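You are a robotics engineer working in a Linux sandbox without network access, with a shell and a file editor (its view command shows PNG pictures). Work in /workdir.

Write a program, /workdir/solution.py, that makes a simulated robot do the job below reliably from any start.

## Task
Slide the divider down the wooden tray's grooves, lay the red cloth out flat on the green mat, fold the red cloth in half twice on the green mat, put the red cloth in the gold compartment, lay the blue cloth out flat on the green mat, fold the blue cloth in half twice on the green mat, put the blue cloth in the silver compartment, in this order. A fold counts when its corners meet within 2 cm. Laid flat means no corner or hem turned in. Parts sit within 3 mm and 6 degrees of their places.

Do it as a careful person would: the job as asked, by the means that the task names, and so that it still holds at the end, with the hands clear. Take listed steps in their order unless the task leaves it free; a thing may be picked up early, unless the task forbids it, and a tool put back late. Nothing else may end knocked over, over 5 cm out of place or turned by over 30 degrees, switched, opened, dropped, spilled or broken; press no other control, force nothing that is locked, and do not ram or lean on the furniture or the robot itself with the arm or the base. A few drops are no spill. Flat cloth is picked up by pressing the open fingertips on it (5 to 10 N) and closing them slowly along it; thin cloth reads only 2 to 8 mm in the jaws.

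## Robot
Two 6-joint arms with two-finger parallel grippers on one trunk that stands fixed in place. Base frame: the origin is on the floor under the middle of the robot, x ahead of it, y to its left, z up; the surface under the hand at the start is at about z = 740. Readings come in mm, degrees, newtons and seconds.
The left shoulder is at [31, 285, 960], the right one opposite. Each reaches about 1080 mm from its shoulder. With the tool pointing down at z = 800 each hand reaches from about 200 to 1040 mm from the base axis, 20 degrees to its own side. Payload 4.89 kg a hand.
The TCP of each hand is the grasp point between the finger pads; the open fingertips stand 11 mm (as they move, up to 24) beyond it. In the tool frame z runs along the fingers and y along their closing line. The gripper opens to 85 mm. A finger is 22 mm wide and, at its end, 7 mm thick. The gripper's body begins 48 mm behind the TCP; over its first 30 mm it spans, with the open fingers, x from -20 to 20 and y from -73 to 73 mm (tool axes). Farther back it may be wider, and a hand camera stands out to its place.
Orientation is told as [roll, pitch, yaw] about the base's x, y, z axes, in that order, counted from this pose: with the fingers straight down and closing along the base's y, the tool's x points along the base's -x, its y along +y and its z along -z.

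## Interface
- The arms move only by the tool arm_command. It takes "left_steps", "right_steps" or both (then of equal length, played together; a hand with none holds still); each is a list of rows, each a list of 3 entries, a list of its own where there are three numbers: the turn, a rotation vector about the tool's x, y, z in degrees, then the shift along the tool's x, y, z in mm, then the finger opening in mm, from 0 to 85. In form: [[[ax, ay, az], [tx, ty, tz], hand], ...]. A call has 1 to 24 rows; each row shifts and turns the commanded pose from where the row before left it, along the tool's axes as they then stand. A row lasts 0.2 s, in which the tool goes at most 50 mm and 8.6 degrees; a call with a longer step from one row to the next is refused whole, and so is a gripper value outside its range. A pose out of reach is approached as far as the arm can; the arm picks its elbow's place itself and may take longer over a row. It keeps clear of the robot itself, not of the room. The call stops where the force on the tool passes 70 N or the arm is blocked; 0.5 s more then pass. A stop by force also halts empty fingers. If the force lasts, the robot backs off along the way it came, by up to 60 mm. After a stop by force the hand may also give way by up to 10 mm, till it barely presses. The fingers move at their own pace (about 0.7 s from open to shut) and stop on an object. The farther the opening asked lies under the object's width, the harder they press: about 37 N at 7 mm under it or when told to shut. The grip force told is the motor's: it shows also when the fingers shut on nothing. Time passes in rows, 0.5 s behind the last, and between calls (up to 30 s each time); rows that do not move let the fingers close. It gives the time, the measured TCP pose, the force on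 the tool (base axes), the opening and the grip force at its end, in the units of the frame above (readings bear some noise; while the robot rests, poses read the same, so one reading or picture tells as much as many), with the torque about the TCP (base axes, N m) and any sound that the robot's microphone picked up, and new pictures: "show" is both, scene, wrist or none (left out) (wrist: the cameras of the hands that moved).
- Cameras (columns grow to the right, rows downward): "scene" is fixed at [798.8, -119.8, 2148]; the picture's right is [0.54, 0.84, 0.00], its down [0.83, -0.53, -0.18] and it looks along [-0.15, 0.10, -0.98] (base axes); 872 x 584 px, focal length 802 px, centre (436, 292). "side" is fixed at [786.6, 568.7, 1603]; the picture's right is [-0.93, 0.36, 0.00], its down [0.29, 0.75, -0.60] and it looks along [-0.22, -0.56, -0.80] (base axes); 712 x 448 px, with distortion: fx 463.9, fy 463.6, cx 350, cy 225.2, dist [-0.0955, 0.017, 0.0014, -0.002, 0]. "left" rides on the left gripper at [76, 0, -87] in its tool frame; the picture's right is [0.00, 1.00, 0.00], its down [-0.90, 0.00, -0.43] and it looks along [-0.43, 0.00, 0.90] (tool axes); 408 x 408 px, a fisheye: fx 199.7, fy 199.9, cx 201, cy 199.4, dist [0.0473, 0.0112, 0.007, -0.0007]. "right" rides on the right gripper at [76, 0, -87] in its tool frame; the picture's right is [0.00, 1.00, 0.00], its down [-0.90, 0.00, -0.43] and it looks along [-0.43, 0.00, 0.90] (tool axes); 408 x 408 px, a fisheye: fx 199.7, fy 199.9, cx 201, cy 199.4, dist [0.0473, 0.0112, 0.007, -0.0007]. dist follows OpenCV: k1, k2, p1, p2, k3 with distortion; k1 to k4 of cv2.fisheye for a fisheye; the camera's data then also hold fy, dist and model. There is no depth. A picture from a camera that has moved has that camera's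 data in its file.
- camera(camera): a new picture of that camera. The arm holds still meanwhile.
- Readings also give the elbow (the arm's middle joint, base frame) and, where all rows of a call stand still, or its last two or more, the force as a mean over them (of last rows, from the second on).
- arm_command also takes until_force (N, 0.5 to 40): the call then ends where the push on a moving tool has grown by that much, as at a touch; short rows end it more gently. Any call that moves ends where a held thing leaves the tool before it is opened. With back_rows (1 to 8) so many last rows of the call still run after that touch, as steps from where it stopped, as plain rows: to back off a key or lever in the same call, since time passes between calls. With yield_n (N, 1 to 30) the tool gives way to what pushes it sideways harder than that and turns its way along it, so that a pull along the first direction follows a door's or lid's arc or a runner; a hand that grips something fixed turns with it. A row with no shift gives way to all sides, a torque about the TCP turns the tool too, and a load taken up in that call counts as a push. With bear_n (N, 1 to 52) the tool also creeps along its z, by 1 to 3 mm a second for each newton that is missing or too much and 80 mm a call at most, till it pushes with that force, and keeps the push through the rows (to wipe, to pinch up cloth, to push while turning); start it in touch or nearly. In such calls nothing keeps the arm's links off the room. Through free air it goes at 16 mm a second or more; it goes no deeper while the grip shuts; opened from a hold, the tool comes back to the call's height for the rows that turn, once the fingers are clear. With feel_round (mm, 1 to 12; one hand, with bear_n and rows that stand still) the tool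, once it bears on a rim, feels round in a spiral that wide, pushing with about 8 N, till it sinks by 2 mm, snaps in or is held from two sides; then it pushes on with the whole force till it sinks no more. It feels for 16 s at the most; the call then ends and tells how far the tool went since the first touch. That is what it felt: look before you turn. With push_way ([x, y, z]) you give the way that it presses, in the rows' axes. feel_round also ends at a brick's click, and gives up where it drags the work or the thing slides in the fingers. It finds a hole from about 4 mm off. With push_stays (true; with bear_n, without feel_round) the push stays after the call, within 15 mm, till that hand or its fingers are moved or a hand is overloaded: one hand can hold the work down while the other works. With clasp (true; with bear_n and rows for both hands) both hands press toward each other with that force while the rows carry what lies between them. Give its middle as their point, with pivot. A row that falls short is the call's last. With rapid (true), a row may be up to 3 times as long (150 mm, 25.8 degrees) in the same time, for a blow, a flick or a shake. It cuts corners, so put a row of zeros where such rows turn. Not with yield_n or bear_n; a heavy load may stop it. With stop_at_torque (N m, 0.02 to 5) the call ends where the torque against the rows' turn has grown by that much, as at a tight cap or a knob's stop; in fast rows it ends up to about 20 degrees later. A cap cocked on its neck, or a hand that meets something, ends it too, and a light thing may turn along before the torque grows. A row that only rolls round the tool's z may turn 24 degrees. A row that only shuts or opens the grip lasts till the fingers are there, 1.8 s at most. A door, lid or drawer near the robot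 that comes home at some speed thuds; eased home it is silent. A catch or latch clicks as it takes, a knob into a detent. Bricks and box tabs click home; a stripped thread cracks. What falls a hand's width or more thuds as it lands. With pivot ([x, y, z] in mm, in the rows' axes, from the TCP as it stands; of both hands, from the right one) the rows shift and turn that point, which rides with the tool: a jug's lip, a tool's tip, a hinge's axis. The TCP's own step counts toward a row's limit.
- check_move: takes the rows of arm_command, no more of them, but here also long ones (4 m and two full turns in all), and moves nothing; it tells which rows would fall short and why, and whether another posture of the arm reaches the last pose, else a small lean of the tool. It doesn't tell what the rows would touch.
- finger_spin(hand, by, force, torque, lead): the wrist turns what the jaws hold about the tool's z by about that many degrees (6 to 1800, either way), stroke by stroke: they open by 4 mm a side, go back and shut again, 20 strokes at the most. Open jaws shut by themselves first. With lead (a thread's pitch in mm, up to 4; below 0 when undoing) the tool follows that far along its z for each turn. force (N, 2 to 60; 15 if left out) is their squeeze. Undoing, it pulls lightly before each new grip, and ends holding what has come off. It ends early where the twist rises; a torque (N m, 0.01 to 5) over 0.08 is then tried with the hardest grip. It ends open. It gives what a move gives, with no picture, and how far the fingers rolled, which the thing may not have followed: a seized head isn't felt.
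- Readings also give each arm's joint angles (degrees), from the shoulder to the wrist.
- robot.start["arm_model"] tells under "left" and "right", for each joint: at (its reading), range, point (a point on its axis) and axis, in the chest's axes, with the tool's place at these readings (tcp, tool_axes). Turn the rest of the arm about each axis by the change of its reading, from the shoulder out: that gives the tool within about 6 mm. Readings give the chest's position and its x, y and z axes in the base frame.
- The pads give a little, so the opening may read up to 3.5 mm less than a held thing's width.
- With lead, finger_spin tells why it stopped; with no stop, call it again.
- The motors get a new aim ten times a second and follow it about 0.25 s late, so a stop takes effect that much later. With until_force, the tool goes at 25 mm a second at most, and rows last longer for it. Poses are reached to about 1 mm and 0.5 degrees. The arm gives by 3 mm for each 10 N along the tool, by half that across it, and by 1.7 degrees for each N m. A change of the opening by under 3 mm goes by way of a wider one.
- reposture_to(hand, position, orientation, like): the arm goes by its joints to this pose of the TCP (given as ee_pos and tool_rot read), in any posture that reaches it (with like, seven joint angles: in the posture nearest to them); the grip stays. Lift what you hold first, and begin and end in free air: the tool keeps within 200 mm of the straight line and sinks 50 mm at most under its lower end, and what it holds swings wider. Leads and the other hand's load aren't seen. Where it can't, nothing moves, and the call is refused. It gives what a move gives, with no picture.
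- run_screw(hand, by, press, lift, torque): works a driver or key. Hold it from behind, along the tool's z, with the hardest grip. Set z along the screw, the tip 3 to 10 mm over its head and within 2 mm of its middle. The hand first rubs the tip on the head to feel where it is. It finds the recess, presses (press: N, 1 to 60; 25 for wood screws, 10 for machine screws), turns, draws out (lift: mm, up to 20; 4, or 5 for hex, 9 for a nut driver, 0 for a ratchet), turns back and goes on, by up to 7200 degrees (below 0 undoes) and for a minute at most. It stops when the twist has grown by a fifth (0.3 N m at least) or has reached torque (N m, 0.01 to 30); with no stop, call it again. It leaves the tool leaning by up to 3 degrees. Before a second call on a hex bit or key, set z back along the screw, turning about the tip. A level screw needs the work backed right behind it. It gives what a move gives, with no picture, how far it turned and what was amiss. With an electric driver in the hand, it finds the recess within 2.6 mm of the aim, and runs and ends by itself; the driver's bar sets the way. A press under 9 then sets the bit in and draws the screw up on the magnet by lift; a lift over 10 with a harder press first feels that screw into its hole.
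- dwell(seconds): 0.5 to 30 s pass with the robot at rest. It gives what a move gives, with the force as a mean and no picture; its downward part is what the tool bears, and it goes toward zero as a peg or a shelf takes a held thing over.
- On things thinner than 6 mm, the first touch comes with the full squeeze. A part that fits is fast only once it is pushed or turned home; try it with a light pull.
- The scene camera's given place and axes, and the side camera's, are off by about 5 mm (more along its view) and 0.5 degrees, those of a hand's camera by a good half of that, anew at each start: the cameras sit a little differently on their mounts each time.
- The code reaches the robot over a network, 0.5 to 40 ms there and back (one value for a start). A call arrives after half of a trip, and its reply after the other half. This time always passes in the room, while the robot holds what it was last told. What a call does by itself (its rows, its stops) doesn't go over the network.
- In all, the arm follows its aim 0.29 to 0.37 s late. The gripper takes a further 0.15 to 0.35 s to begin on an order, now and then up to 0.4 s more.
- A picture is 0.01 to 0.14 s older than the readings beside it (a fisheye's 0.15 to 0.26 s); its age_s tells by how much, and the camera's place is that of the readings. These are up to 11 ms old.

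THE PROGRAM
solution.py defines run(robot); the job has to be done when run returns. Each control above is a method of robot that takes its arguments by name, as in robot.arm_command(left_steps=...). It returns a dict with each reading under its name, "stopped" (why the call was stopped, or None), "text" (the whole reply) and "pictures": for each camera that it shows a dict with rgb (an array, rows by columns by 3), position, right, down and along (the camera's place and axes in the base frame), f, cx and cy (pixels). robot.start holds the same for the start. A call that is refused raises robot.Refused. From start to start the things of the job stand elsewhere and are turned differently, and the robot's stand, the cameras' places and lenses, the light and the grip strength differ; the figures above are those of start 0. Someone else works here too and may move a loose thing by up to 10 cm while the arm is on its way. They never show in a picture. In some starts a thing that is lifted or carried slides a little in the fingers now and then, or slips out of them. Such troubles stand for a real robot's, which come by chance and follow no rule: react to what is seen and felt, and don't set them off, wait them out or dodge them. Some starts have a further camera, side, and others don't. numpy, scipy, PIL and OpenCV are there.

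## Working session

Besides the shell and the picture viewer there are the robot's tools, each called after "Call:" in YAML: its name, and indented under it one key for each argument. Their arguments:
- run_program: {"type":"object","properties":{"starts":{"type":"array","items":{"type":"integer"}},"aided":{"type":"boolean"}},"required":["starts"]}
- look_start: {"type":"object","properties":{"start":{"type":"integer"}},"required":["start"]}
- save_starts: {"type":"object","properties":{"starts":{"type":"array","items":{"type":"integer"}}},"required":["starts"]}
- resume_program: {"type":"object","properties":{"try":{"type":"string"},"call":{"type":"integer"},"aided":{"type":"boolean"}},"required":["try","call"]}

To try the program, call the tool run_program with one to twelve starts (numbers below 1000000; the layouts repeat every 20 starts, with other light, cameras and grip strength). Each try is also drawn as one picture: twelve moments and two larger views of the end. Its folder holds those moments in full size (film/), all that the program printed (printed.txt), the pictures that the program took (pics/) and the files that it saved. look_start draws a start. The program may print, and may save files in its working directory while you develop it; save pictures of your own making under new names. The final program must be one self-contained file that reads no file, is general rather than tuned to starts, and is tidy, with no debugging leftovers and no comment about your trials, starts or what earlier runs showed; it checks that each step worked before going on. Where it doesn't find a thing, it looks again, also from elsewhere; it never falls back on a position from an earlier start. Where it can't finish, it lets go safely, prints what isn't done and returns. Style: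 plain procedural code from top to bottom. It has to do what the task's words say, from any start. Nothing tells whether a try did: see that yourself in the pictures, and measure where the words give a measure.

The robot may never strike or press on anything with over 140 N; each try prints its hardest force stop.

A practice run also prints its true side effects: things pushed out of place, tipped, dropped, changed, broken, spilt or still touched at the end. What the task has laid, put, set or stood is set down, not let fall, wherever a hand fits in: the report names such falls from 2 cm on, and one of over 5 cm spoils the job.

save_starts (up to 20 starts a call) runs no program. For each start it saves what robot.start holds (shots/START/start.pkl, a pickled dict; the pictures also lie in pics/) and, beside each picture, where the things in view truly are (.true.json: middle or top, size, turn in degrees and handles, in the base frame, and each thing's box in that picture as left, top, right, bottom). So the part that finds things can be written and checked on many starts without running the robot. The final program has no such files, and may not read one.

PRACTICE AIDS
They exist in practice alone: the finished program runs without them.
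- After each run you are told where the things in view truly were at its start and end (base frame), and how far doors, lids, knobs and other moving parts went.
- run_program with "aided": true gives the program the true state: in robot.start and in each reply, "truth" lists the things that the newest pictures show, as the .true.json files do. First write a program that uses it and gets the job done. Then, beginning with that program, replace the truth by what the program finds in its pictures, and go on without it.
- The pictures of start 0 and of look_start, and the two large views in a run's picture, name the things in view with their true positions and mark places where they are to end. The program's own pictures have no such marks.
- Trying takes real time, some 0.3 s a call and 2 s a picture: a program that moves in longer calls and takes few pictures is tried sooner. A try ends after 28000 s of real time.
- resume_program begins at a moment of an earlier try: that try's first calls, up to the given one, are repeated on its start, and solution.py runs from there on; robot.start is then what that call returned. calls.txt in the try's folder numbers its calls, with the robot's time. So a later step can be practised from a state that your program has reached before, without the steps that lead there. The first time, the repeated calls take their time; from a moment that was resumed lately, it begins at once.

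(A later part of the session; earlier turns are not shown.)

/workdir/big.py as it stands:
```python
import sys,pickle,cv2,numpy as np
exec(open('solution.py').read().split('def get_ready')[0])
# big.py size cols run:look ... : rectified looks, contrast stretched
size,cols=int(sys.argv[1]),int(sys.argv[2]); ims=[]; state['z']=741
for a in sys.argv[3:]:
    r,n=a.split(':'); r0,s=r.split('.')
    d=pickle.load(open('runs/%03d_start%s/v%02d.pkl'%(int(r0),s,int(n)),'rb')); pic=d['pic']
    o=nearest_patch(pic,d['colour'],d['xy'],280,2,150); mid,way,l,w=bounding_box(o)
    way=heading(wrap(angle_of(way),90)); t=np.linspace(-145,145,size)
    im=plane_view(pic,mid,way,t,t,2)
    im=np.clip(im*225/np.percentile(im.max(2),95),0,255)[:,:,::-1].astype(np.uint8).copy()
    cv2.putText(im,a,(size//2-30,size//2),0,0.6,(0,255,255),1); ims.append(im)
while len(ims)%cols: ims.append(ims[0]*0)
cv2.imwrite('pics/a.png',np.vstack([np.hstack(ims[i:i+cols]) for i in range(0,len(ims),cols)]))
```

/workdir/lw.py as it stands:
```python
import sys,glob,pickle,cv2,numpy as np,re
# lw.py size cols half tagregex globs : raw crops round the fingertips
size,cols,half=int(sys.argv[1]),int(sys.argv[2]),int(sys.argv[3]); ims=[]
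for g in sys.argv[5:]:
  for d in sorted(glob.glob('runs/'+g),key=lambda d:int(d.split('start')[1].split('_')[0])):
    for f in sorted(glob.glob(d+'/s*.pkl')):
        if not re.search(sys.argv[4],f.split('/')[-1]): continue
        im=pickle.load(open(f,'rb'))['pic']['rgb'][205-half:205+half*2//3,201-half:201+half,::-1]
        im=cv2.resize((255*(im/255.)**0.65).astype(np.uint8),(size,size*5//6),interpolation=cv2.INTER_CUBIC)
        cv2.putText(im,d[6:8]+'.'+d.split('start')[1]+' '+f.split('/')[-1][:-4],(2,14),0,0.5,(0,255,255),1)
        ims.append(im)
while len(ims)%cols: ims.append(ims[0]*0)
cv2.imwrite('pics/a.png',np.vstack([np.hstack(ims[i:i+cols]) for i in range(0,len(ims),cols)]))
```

View /workdir/pics/b.png

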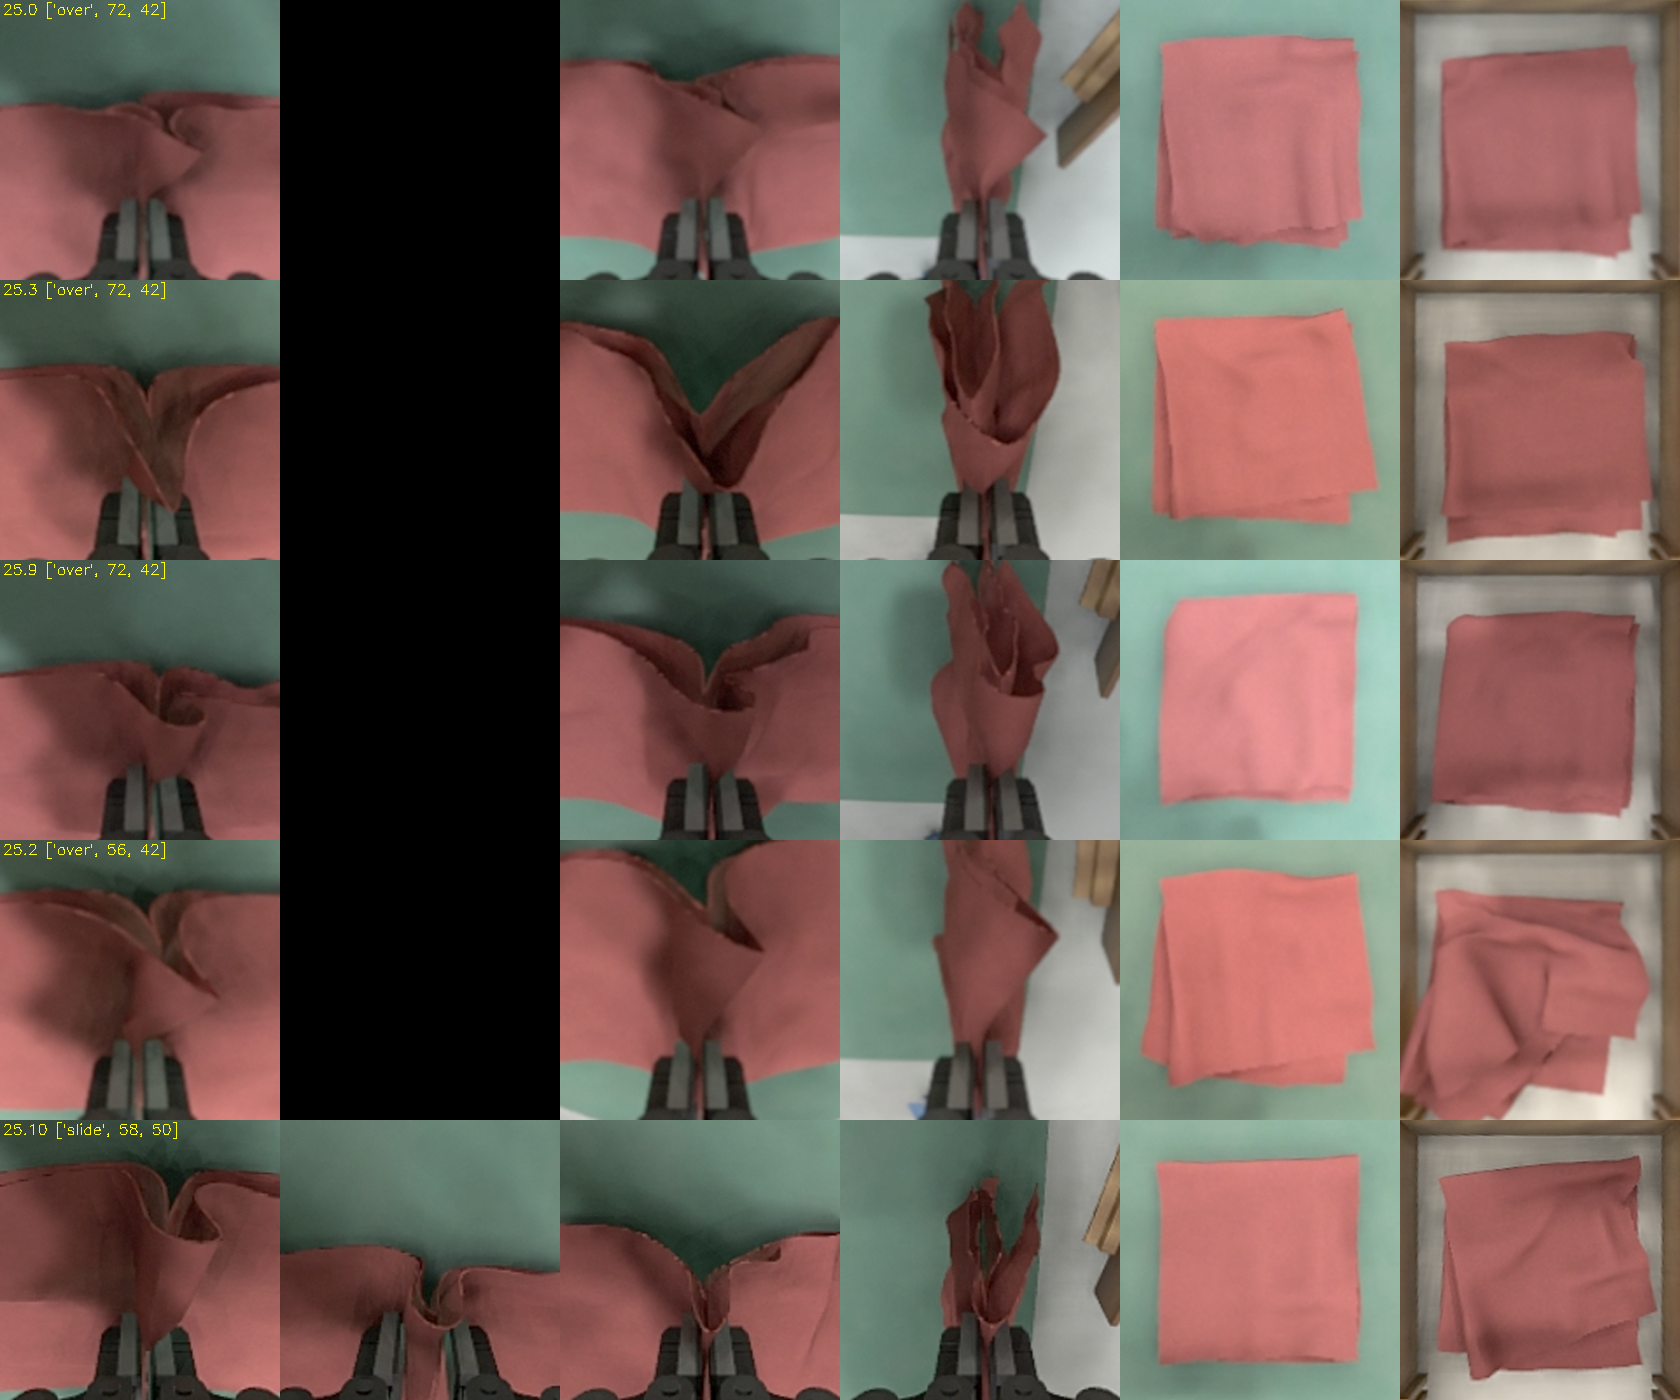

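View /workdir/pics/a.png

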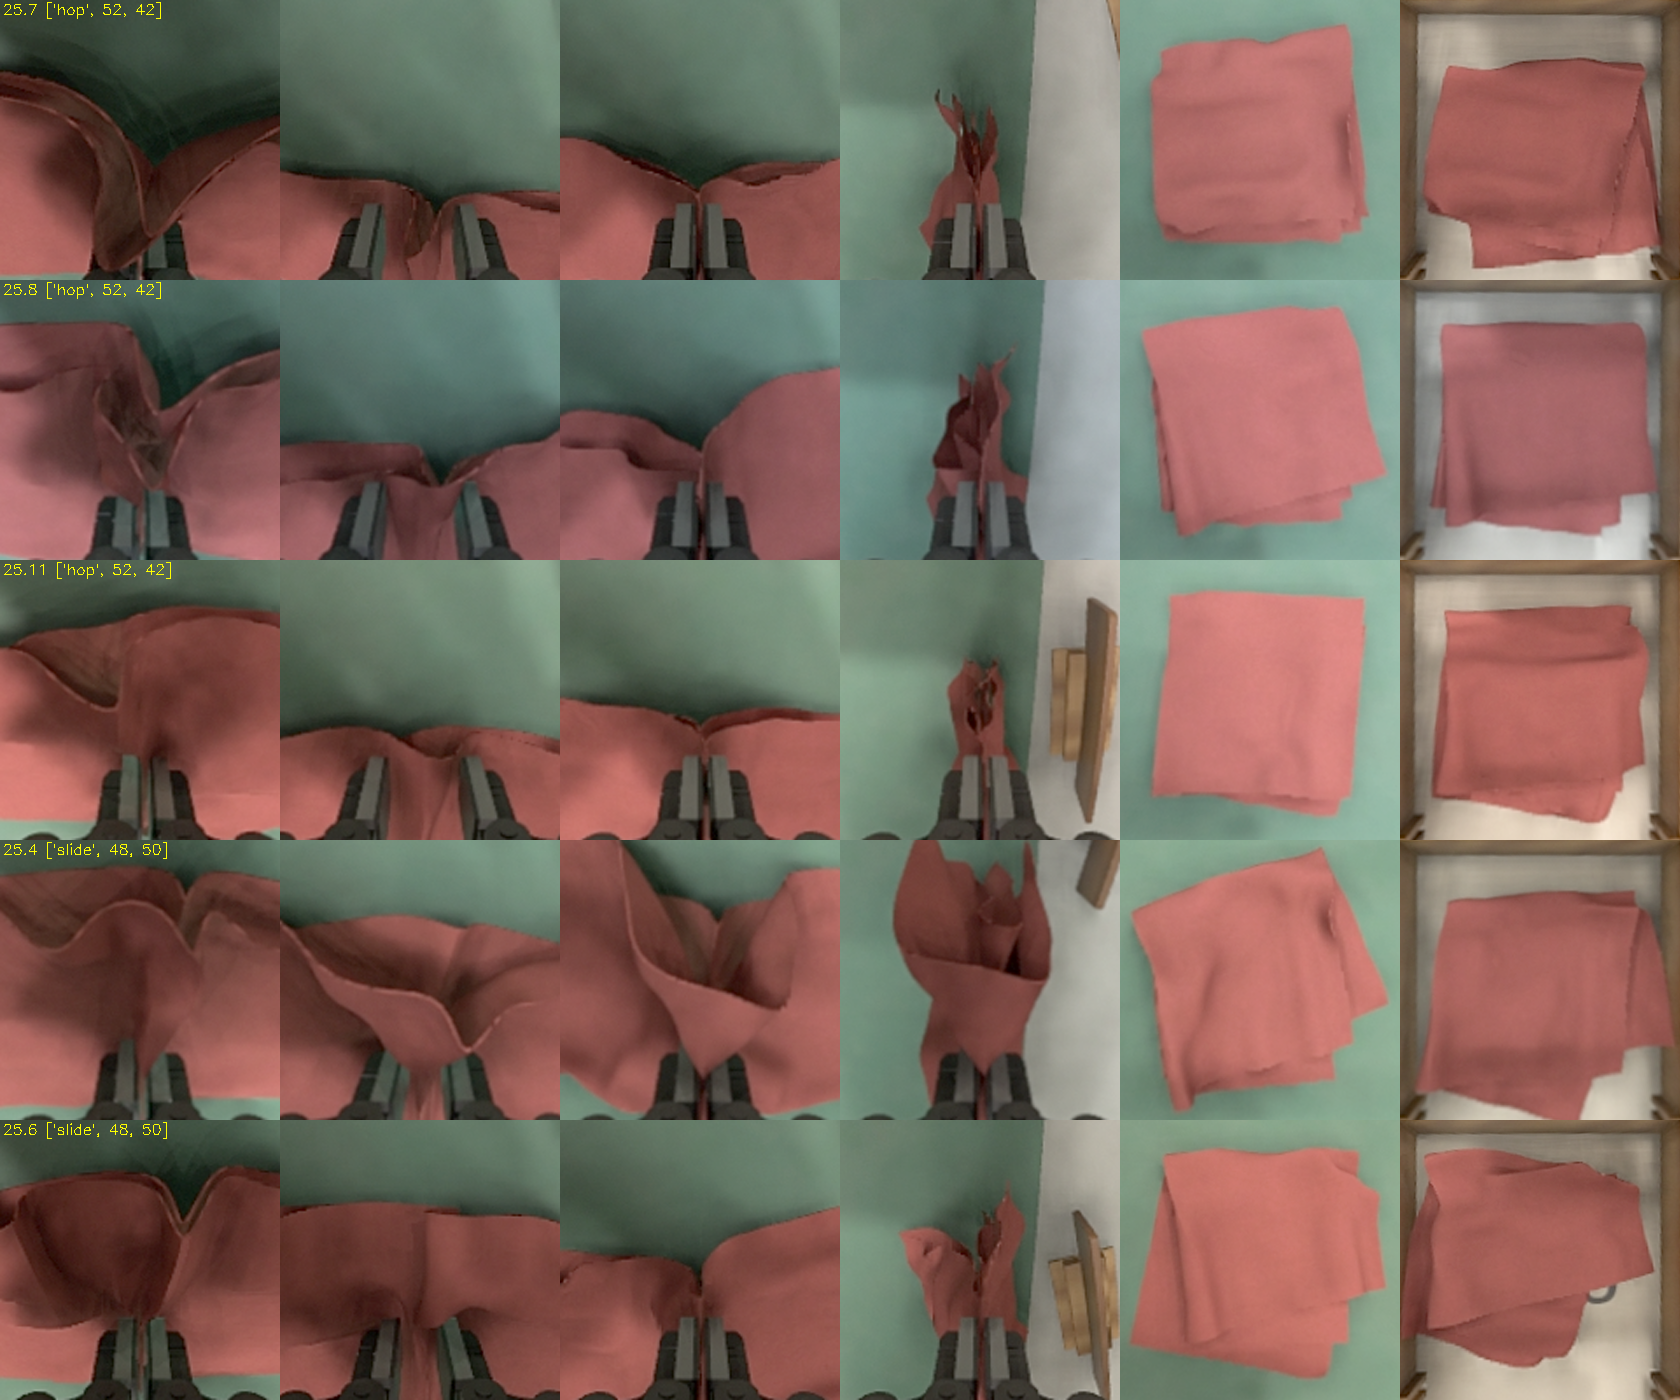

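```bash
cd /workdir; python3 big.py 320 5 25.3:5 25.3:6 25.3:7 25.3:8 25.3:10 25.4:5 25.4:6 25.4:7 25.4:8 25.5:11 25.5:12 25.5:13 25.8:7 25.8:8 25.8:9 25.10:5 25.10:6 25.10:7 25.10:9 25.10:10; grep -A12 "VARIANT kind" runs/025_start4/log.txt | cut -c1-420;  grep -A10 "VARIANT kind" runs/025_start3/log.txt | cut -c1-260
```

```text
 185.7 VARIANT kind ['slide', 48, 50]
 189.8 move 15 real 4 | l e[0, -1, -3] p[632.9, 34.2, 809.8] r[0, -27, -135] f[0, 1, 0] o49.9 g0 | r e[-1, 0, -3] p[591.7, -5.1, 809.7] r[0, -27, 45] f[0, 0, 0] o50.4 g0
 190.9 move 2 real 7 | l e[1, 0, 0] p[633.9, 35.1, 772.0] r[0, -27, -135] f[-1, 0, 0] o49.9 g0 | r e[0, 0, -1] p[593.4, -4.5, 771.4] r[0, -27, 45] f[0, 0, 0] o50.4 g0
 191.9 move 2 real 8 | l e[-2, -2, -5] p[631.5, 33.1, 767.0] r[0, -27, -135] f[-1, 0, 0] o49.9 g0 | r e[2, 2, -4] p[594.8, -3.1, 767.8] r[0, -27, 45] f[-1, 0, 1] o50.4 g0
 192.9 move 2 real 5 | l e[0, 0, -1] p[631.1, 32.6, 766.1] r[0, -26, -135] f[0, 3, 9] o50.3 g2 | r e[2, 1, -2] p[596.4, -2.4, 766.1] r[0, -27, 45] f[-1, -1, 4] o50.5 g1
 192.9 MOMENT [[[0.06, 0.02, -0.01], [0.0, 3.0, 9.2]], [[0.07, 0.13, 0.06], [-1.2, -1.3, 4.4]]]
 199.0 move 11 real 42 | l e[1, 0, 3] p[631.7, 32.5, 769.1] r[0, -27, -135] f[1, -2, 6] o2.3 g33 | r e[0, 0, 3] p[596.9, -2.3, 768.9] r[0, -27, 45] f[-1, 0, 8] o2.7 g30
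 199.0 PINCH [2.3, 2.7] [33, 30]
 200.0 move 2 real 6 | l e[0, 0, -2] p[631.6, 32.5, 769.1] r[0, -27, -135] f[1, -2, 4] o2.3 g33 | r e[0, 0, -2] p[596.7, -2.4, 769.0] r[0, -27, 45] f[2, 2, 4] o2.7 g30
 201.9 move 2 real 10 | l e[0, 0, -1] p[631.6, 32.5, 769.5] r[0, -27, -135] f[0, 0, 1] o16.4 g0
 203.9 move 7 real 17 | l e[-10, -11, -2] p[658.6, 59.7, 768.1] r[0, -8, -136] f[-28, -28, 10] o16.4 g0
 209.8 move 2 real 34 | l e[-10, -10, -2] p[659.1, 60.0, 768.1] r[0, -8, -136] f[-26, -27, 9] o2.7 g12
 213.0 move 2 real 18 | l e[-18, -18, 0] p[650.3, 52.0, 769.4] r[0, -10, -136] f[-5, -5, 1] o5.0 g0 EXTRA left hand out of reach, approached as far as the arm can: row 1 (row 1: the arm can't take that pose from this posture; short by 0.0 mm and 4.0 degrees)
 258.3 VARIANT kind ['over', 72, 42]
 262.2 move 14 real 3 | l e[0, 0, -4] p[643.6, 52.5, 808.8] r[0, -21, -134] f[0, 0, 0] o41.6 g0 | r e[-1, 0, -2] p[589.7, -1.1, 811.1] r[0, -21, 46] f[0, 0, 0] o42.5 g0
 263.3 move 2 real 3 | l e[0, 0, 1] p[643.8, 52.6, 772.7] r[0, -21, -135] f[-1, 0, 0] o41.6 g0 | r e[1, 0, -1] p[591.5, -1.2, 770.9] r[0, -21, 46] f[1, 1, 0] o42.5 g0
 264.4 move 2 real 4 | l e[-2, -1, -5] p[642.4, 51.4, 767.5] r[0, -21, -135] f[0, 0, 2] o42.0 g0 | r e[2, 0, -5] p[592.6, -0.8, 767.1] r[0, -21, 46] f[0, 0, 1] o42.8 g0
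 265.4 move 2 real 5 | l e[0, 0, 0] p[642.2, 51.2, 767.3] r[0, -21, -135] f[0, 2, 6] o42.0 g1 | r e[1, 1, 0] p[593.6, 0.1, 767.1] r[0, -21, 46] f[-2, -1, 7] o42.8 g1
 265.4 MOMENT [[[0.06, 0.02, 0.0], [-0.1, 1.7, 6.5]], [[0.04, 0.12, 0.03], [-1.5, -1.4, 7.1]]]
 275.7 move 10 real 50 | l e[0, 0, 2] p[642.2, 51.1, 769.1] r[0, -21, -135] f[0, -1, 7] o5.2 g5 | r e[0, 0, 2] p[593.5, 0.1, 769.0] r[0, -21, 46] f[-1, 0, 9] o2.3 g41
 277.8 move 4 real 11 | l e[0, 0, -2] p[641.8, 51.2, 769.6] r[0, -21, -134] f[0, -1, 1] o2.4 g41 | r e[0, 0, -2] p[593.9, -0.4, 769.9] r[0, -21, 46] f[0, 0, 1] o1.8 g40
 277.8 PINCH [2.4, 1.8] [41, 40]
 279.0 move 3 real 6 | l e[-1, -2, -3] p[643.2, 50.1, 805.3] r[0, -21, -134] f[-4, -4, 1] o2.4 g40 | r e[1, 0, -3] p[592.4, -0.6, 805.1] r[0, -21, 46] f[5, 5, 1] o1.8 g41
 281.7 move 10 real 17 | l e[-1, -3, -3] p[745.2, 50.6, 890.7] r[0, -21, -90] f[0, -5, 0] o2.4 g41 | r e[-1, 0, -2] p[745.5, -21.1, 891.6] r[0, -21, 90] f[0, 5, -1] o1.8 g40
```

View /workdir/pics/a.png

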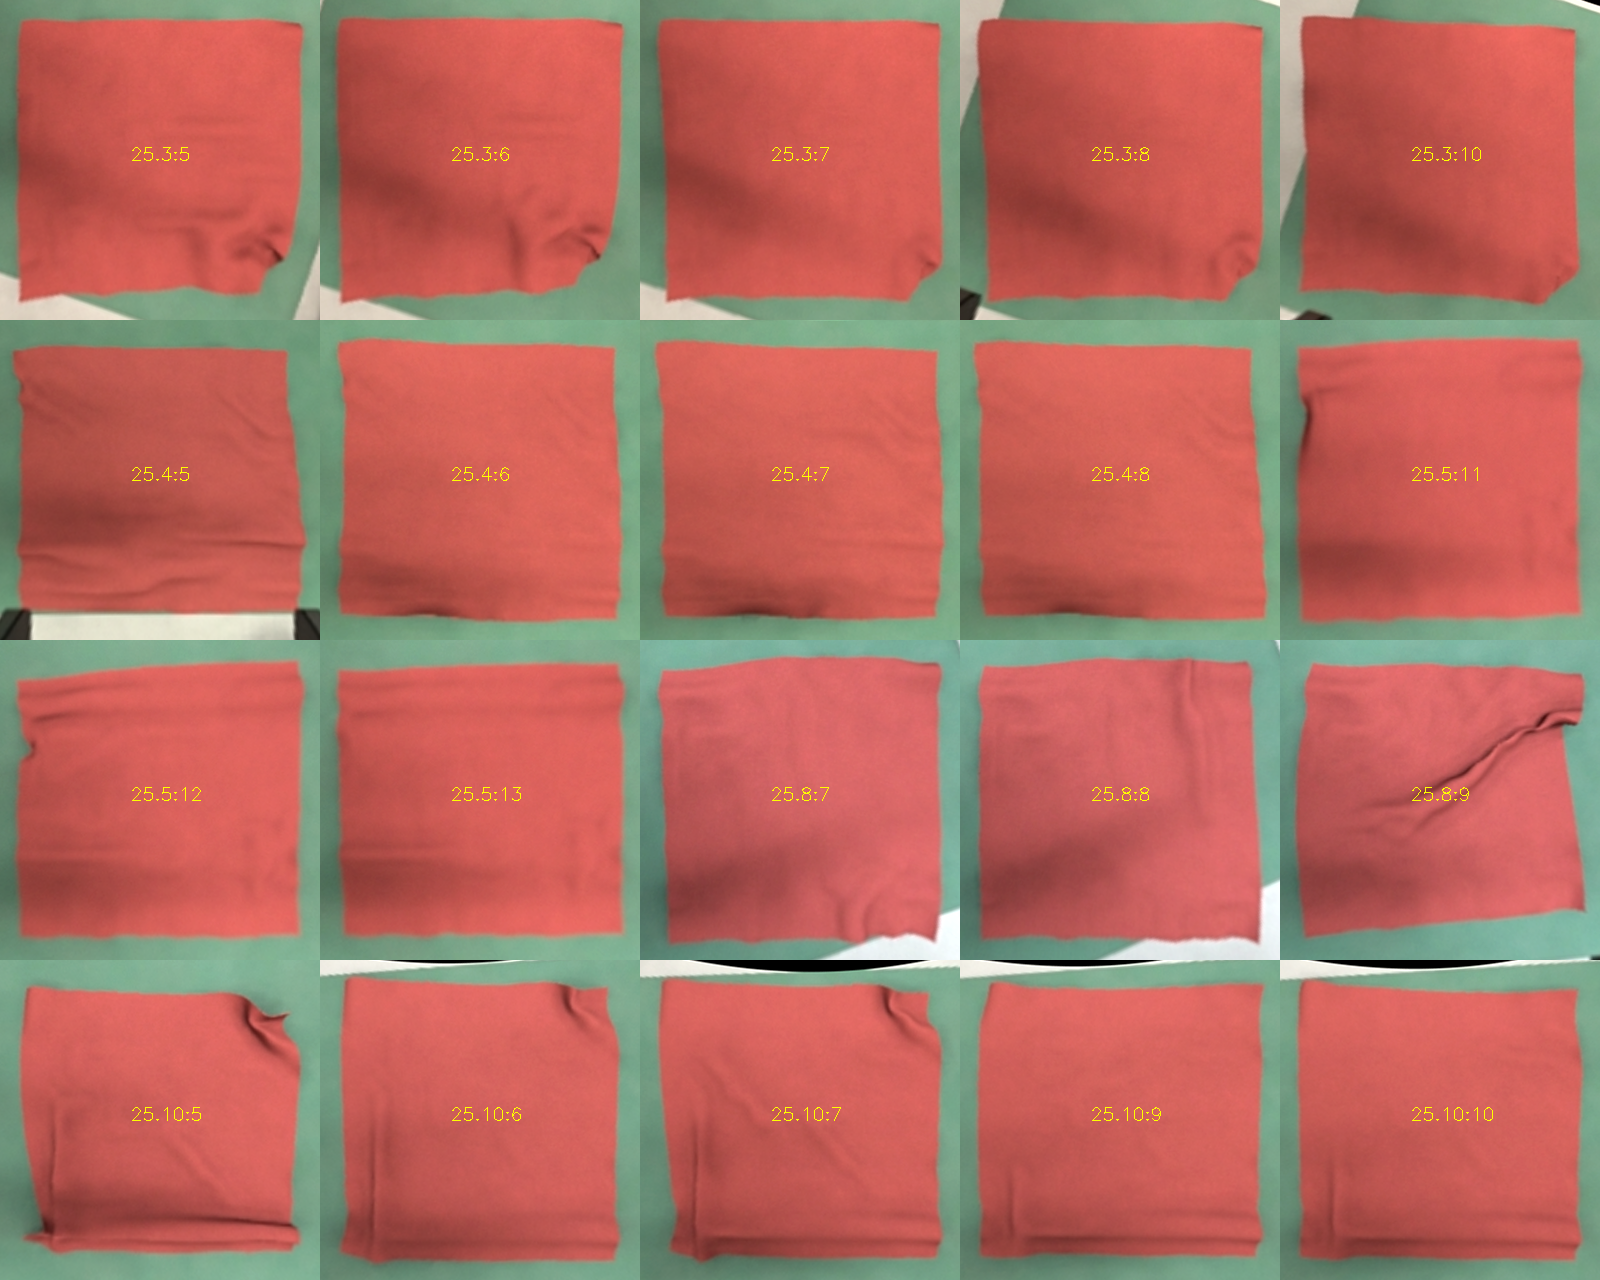

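```bash
cd /workdir; python3 lw.py 320 5 80 raised '025_*'; for s in 2 7 10; do echo == $s; grep -A22 "VARIANT opening3" runs/025_start$s/log.txt | grep -v MOMENT | cut -c1-200 | head -16; done
```

```text
== 2
 243.6 VARIANT opening3 34
 246.8 move 12 real 3 | l e[-1, 0, -3] p[565.1, 96.9, 808.0] r[3, -6, -90] f[0, 0, 0] o34.2 g0 | r e[1, -1, -5] p[567.4, -14.9, 807.6] r[-3, -16, 91] f[0, 0, -1] o34.1 g0
 247.9 move 2 real 4 | l e[1, 1, 1] p[567.1, 97.6, 771.0] r[3, -6, -90] f[0, 0, 0] o34.2 g0 | r e[0, 1, 1] p[566.1, -13.5, 772.2] r[-3, -16, 91] f[0, 1, 0] o34.1 g0
 248.9 move 2 real 5 | l e[1, 1, -4] p[567.5, 97.4, 766.8] r[3, -6, -90] f[0, 0, 2] o34.2 g0 | r e[0, 2, -3] p[566.1, -12.5, 768.0] r[-3, -16, 91] f[-1, -2, 4] o34.3 g1
 249.9 move 2 real 6 | l e[0, 0, 0] p[567.8, 96.9, 766.6] r[3, -6, -90] f[-1, 4, 8] o34.3 g1 | r e[0, 0, 0] p[566.2, -12.3, 767.9] r[-3, -16, 91] f[-1, -3, 6] o34.3 g1
 252.2 move 8 real 18 | l e[-1, -1, 2] p[583.9, 95.8, 768.7] r[3, -6, -90] f[-3, 0, 8] o6.9 g14 | r e[-1, 0, 1] p[582.6, -12.3, 768.7] r[-3, -16, 91] f[-3, 2, 10] o8.4 g19
 254.2 move 4 real 14 | l e[0, 0, -2] p[584.0, 95.8, 769.3] r[3, -6, -90] f[0, 0, 2] o2.3 g21 | r e[0, 0, -3] p[582.8, -12.2, 768.9] r[-3, -16, 91] f[0, 2, 4] o7.4 g18
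 254.2 PINCH [2.3, 7.4] [21, 18]
 255.5 move 3 real 9 | l e[1, 1, -4] p[599.0, 96.7, 801.9] r[3, -6, -90] f[0, -2, 0] o2.3 g21 | r e[1, 0, -2] p[598.9, -15.7, 805.3] r[-3, -16, 91] f[0, 2, 0] o6.0 g14
 257.7 move 8 real 14 | l e[0, -1, -4] p[638.6, 93.6, 933.0] r[3, -6, -90] f[0, -1, 0] o2.3 g21 | r e[1, -1, -2] p[639.4, -17.1, 936.1] r[-3, -16, 91] f[-1, 1, 0] o5.6 g14
 260.7 move 12 real 21 | l e[0, -1, -3] p[547.0, 382.9, 931.6] r[27, -5, -92] f[-1, -1, 0] o2.3 g21 | r e[1, 0, -2] p[548.8, 273.1, 933.6] r[-28, -14, 97] f[0, 1, -1] o6.2 g14
 262.8 move 7 real 15 | l e[-2, -1, -3] p[614.1, 383.4, 914.6] r[31, -5, -93] f[1, 0, 0] o2.3 g20 | r e[1, 0, -3] p[617.5, 273.7, 915.3] r[-32, -14, 98] f[0, 0, -1] o6.2 g14
 266.4 move 15 real 32 | l e[1, 0, 1] p[489.4, 384.6, 782.8] r[7, -6, -91] f[0, -1, 0] o2.3 g21 | r e[0, -1, -1] p[488.1, 272.3, 782.4] r[-7, -16, 92] f[-1, 1, 0] o6.2 g14
 269.1 move 10 real 14 | l e[1, -1, -1] p[466.9, 383.6, 880.9] r[7, -6, -91] f[-1, 0, -1] o23.9 g0 | r e[-1, -2, -1] p[465.6, 271.4, 882.6] r[-7, -16, 92] f[0, 1, 1] o23.9 g0
 273.1 move 17 real 5 | l e[1, 2, 0] p[584.2, 332.4, 880.2] r[0, 0, 0] f[-1, 0, 0] o85.4 g0 | r e[-1, 0, -2] p[519.2, -420.1, 998.5] r[0, 0, 45] f[0, 0, 1] o23.9 g0
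 273.1 LOOK 10 stowed area 17832.0 box [166.7, 147.6] mid [551.3, 322.6] top 788.0
== 7
 405.6 VARIANT opening3 34
 408.6 move 11 real 3 | l e[0, 1, -4] p[557.5, 63.0, 807.4] r[3, -6, -83] f[-1, 0, 0] o33.7 g0 | r e[0, 1, -5] p[571.1, -43.0, 807.3] r[-3, -16, 98] f[0, 0, 0] o34.0 g0
 409.7 move 2 real 3 | l e[-1, -1, 0] p[557.4, 61.6, 770.3] r[3, -6, -83] f[-1, -1, 1] o33.7 g0 | r e[0, 0, 1] p[571.5, -44.3, 771.9] r[-3, -16, 98] f[0, 0, 0] o34.0 g0
 410.7 move 2 real 5 | l e[-1, -1, -4] p[557.3, 61.5, 766.7] r[3, -6, -83] f[-1, 2, 5] o33.7 g0 | r e[0, 2, -3] p[571.6, -42.8, 767.9] r[-3, -16, 98] f[1, 0, 3] o34.0 g0
 411.8 move 2 real 4 | l e[0, 0, 0] p[557.4, 61.5, 766.7] r[3, -6, -83] f[-1, 0, 7] o33.7 g0 | r e[0, 0, 0] p[571.5, -42.7, 767.7] r[-3, -16, 98] f[0, -2, 8] o34.5 g1
 414.0 move 8 real 16 | l e[0, 0, 2] p[574.4, 62.1, 768.2] r[3, -6, -83] f[-3, -1, 7] o6.2 g6 | r e[0, 1, 1] p[588.3, -40.8, 768.8] r[-3, -16, 98] f[-1, 0, 9] o2.0 g27
 415.5 move 4 real 10 | l e[0, 0, -2] p[574.4, 61.7, 768.8] r[3, -6, -83] f[-1, 0, 2] o5.6 g3 | r e[0, 0, -3] p[588.4, -41.0, 769.0] r[-3, -16, 98] f[0, 0, 3] o2.0 g27
 416.5 move 2 real 6 | l e[0, 0, -2] p[574.4, 61.7, 768.9] r[3, -6, -83] f[-1, 0, 2] o5.6 g4
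 422.3 move 2 real 40 | l e[0, 0, -2] p[574.4, 61.7, 768.8] r[3, -6, -83] f[-1, -1, 2] o5.6 g3
 422.3 SQUEEZE 4.5 [[5.6, 3.3]] [[5.6, 3.1]]
 423.4 move 2 real 7 | l e[0, 0, -2] p[574.4, 61.7, 768.8] r[3, -6, -83] f[-1, -1, 1] o5.6 g3
 429.2 move 2 real 27 | l e[0, 0, -2] p[574.4, 61.7, 768.8] r[3, -6, -83] f[-1, 0, 2] o5.1 g3
 429.2 SQUEEZE 6 [[5.6, 3.1]] [[5.1, 2.9]]
 430.2 move 2 real 4 | l e[0, 0, -3] p[574.3, 61.7, 768.6] r[3, -6, -83] f[-1, 0, 2] o6.7 g0
 431.7 move 2 real 7 | l e[0, 0, -3] p[574.0, 61.7, 768.6] r[3, -6, -83] f[-1, 0, 4] o3.2 g28
 431.7 SQUEEZE 7.5 [[5.1, 2.9]] [[3.2, 27.7]]
== 10
 293.4 VARIANT opening3 34
 296.6 move 12 real 3 | l e[-1, -1, -2] p[556.1, 71.9, 809.7] r[3, -6, -88] f[1, -1, 0] o34.4 g0 | r e[-2, 0, -2] p[559.5, -30.6, 811.0] r[-3, -16, 93] f[0, 1, 0] o34.7 g0
 297.6 move 2 real 3 | l e[-1, 0, 1] p[556.2, 72.0, 772.0] r[3, -6, -88] f[0, 0, 0] o34.4 g0 | r e[0, -1, 0] p[561.4, -31.5, 771.9] r[-3, -16, 93] f[1, 0, 0] o34.7 g0
 298.7 move 2 real 6 | l e[0, -1, -4] p[556.7, 71.8, 767.3] r[3, -6, -88] f[0, 1, 2] o34.4 g0 | r e[1, 0, -4] p[562.3, -30.6, 767.7] r[-3, -16, 93] f[0, -2, 2] o34.7 g0
 299.8 move 2 real 7 | l e[0, 0, 0] p[556.9, 71.4, 766.9] r[3, -6, -88] f[0, 2, 6] o34.7 g1 | r e[0, 0, 0] p[562.4, -30.1, 767.6] r[-3, -16, 93] f[-1, -4, 7] o35.0 g1
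 302.1 move 8 real 26 | l e[-1, -1, 2] p[572.7, 70.2, 768.8] r[3, -6, -88] f[-2, -3, 8] o8.5 g32 | r e[0, 1, 1] p[579.1, -29.0, 768.8] r[-3, -16, 94] f[-2, 1, 9] o2.4 g37
 303.5 move 4 real 20 | l e[0, 0, -3] p[572.6, 70.3, 769.0] r[3, -6, -88] f[0, -3, 4] o8.5 g32 | r e[0, -1, -3] p[578.8, -30.3, 769.0] r[-3, -16, 94] f[0, 4, 3] o2.4 g37
 303.5 PINCH [8.5, 2.4] [32, 37]
 304.8 move 3 real 20 | l e[0, 1, -2] p[589.1, 73.8, 804.8] r[3, -6, -88] f[1, -4, 1] o7.2 g27 | r e[1, 0, -2] p[594.1, -30.9, 805.6] r[-3, -16, 93] f[0, 2, 1] o2.4 g36
 306.9 move 7 real 28 | l e[2, -1, -2] p[630.6, 71.6, 930.7] r[3, -6, -88] f[0, -2, -1] o3.0 g11 | r e[-3, -2, -4] p[630.8, -32.7, 929.3] r[-3, -16, 93] f[0, 3, -1] o2.4 g36
 309.9 move 12 real 39 | l e[1, 2, 0] p[548.2, 381.7, 929.6] r[27, -5, -92] f[0, 0, 0] o3.0 g11 | r e[-2, 2, -4] p[545.9, 278.9, 925.9] r[-28, -14, 97] f[-1, 1, 0] o2.4 g36
 312.0 move 7 real 18 | l e[0, 2, -4] p[616.3, 382.2, 909.0] r[31, -5, -93] f[0, -2, 1] o3.0 g11 | r e[0, 1, -6] p[616.4, 278.0, 907.0] r[-32, -14, 98] f[0, 2, 0] o2.4 g36
 315.6 move 15 real 35 | l e[0, 0, 0] p[490.7, 380.1, 782.4] r[7, -6, -91] f[0, -2, 1] o3.0 g11 | r e[-1, -1, 2] p[490.5, 276.5, 785.9] r[-7, -16, 92] f[0, 1, 0] o2.4 g36
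 318.3 move 10 real 15 | l e[1, 1, 2] p[470.0, 380.5, 884.4] r[7, -6, -91] f[0, 0, 0] o24.2 g0 | r e[-1, -4, 1] p[468.3, 272.9, 885.2] r[-7, -16, 92] f[0, 0, 0] o24.3 g0
 322.4 move 17 real 4 | l e[1, 0, 0] p[584.3, 330.5, 881.3] r[0, 0, 0] f[1, 0, 1] o85.2 g0 | r e[2, 0, 2] p[522.5, -419.9, 1002.5] r[0, 0, 45] f[0, 0, 0] o24.3 g0
 322.4 LOOK 14 stowed area 16597.3 box [141.4, 134.1] mid [534.7, 331.8] top 769.0
```

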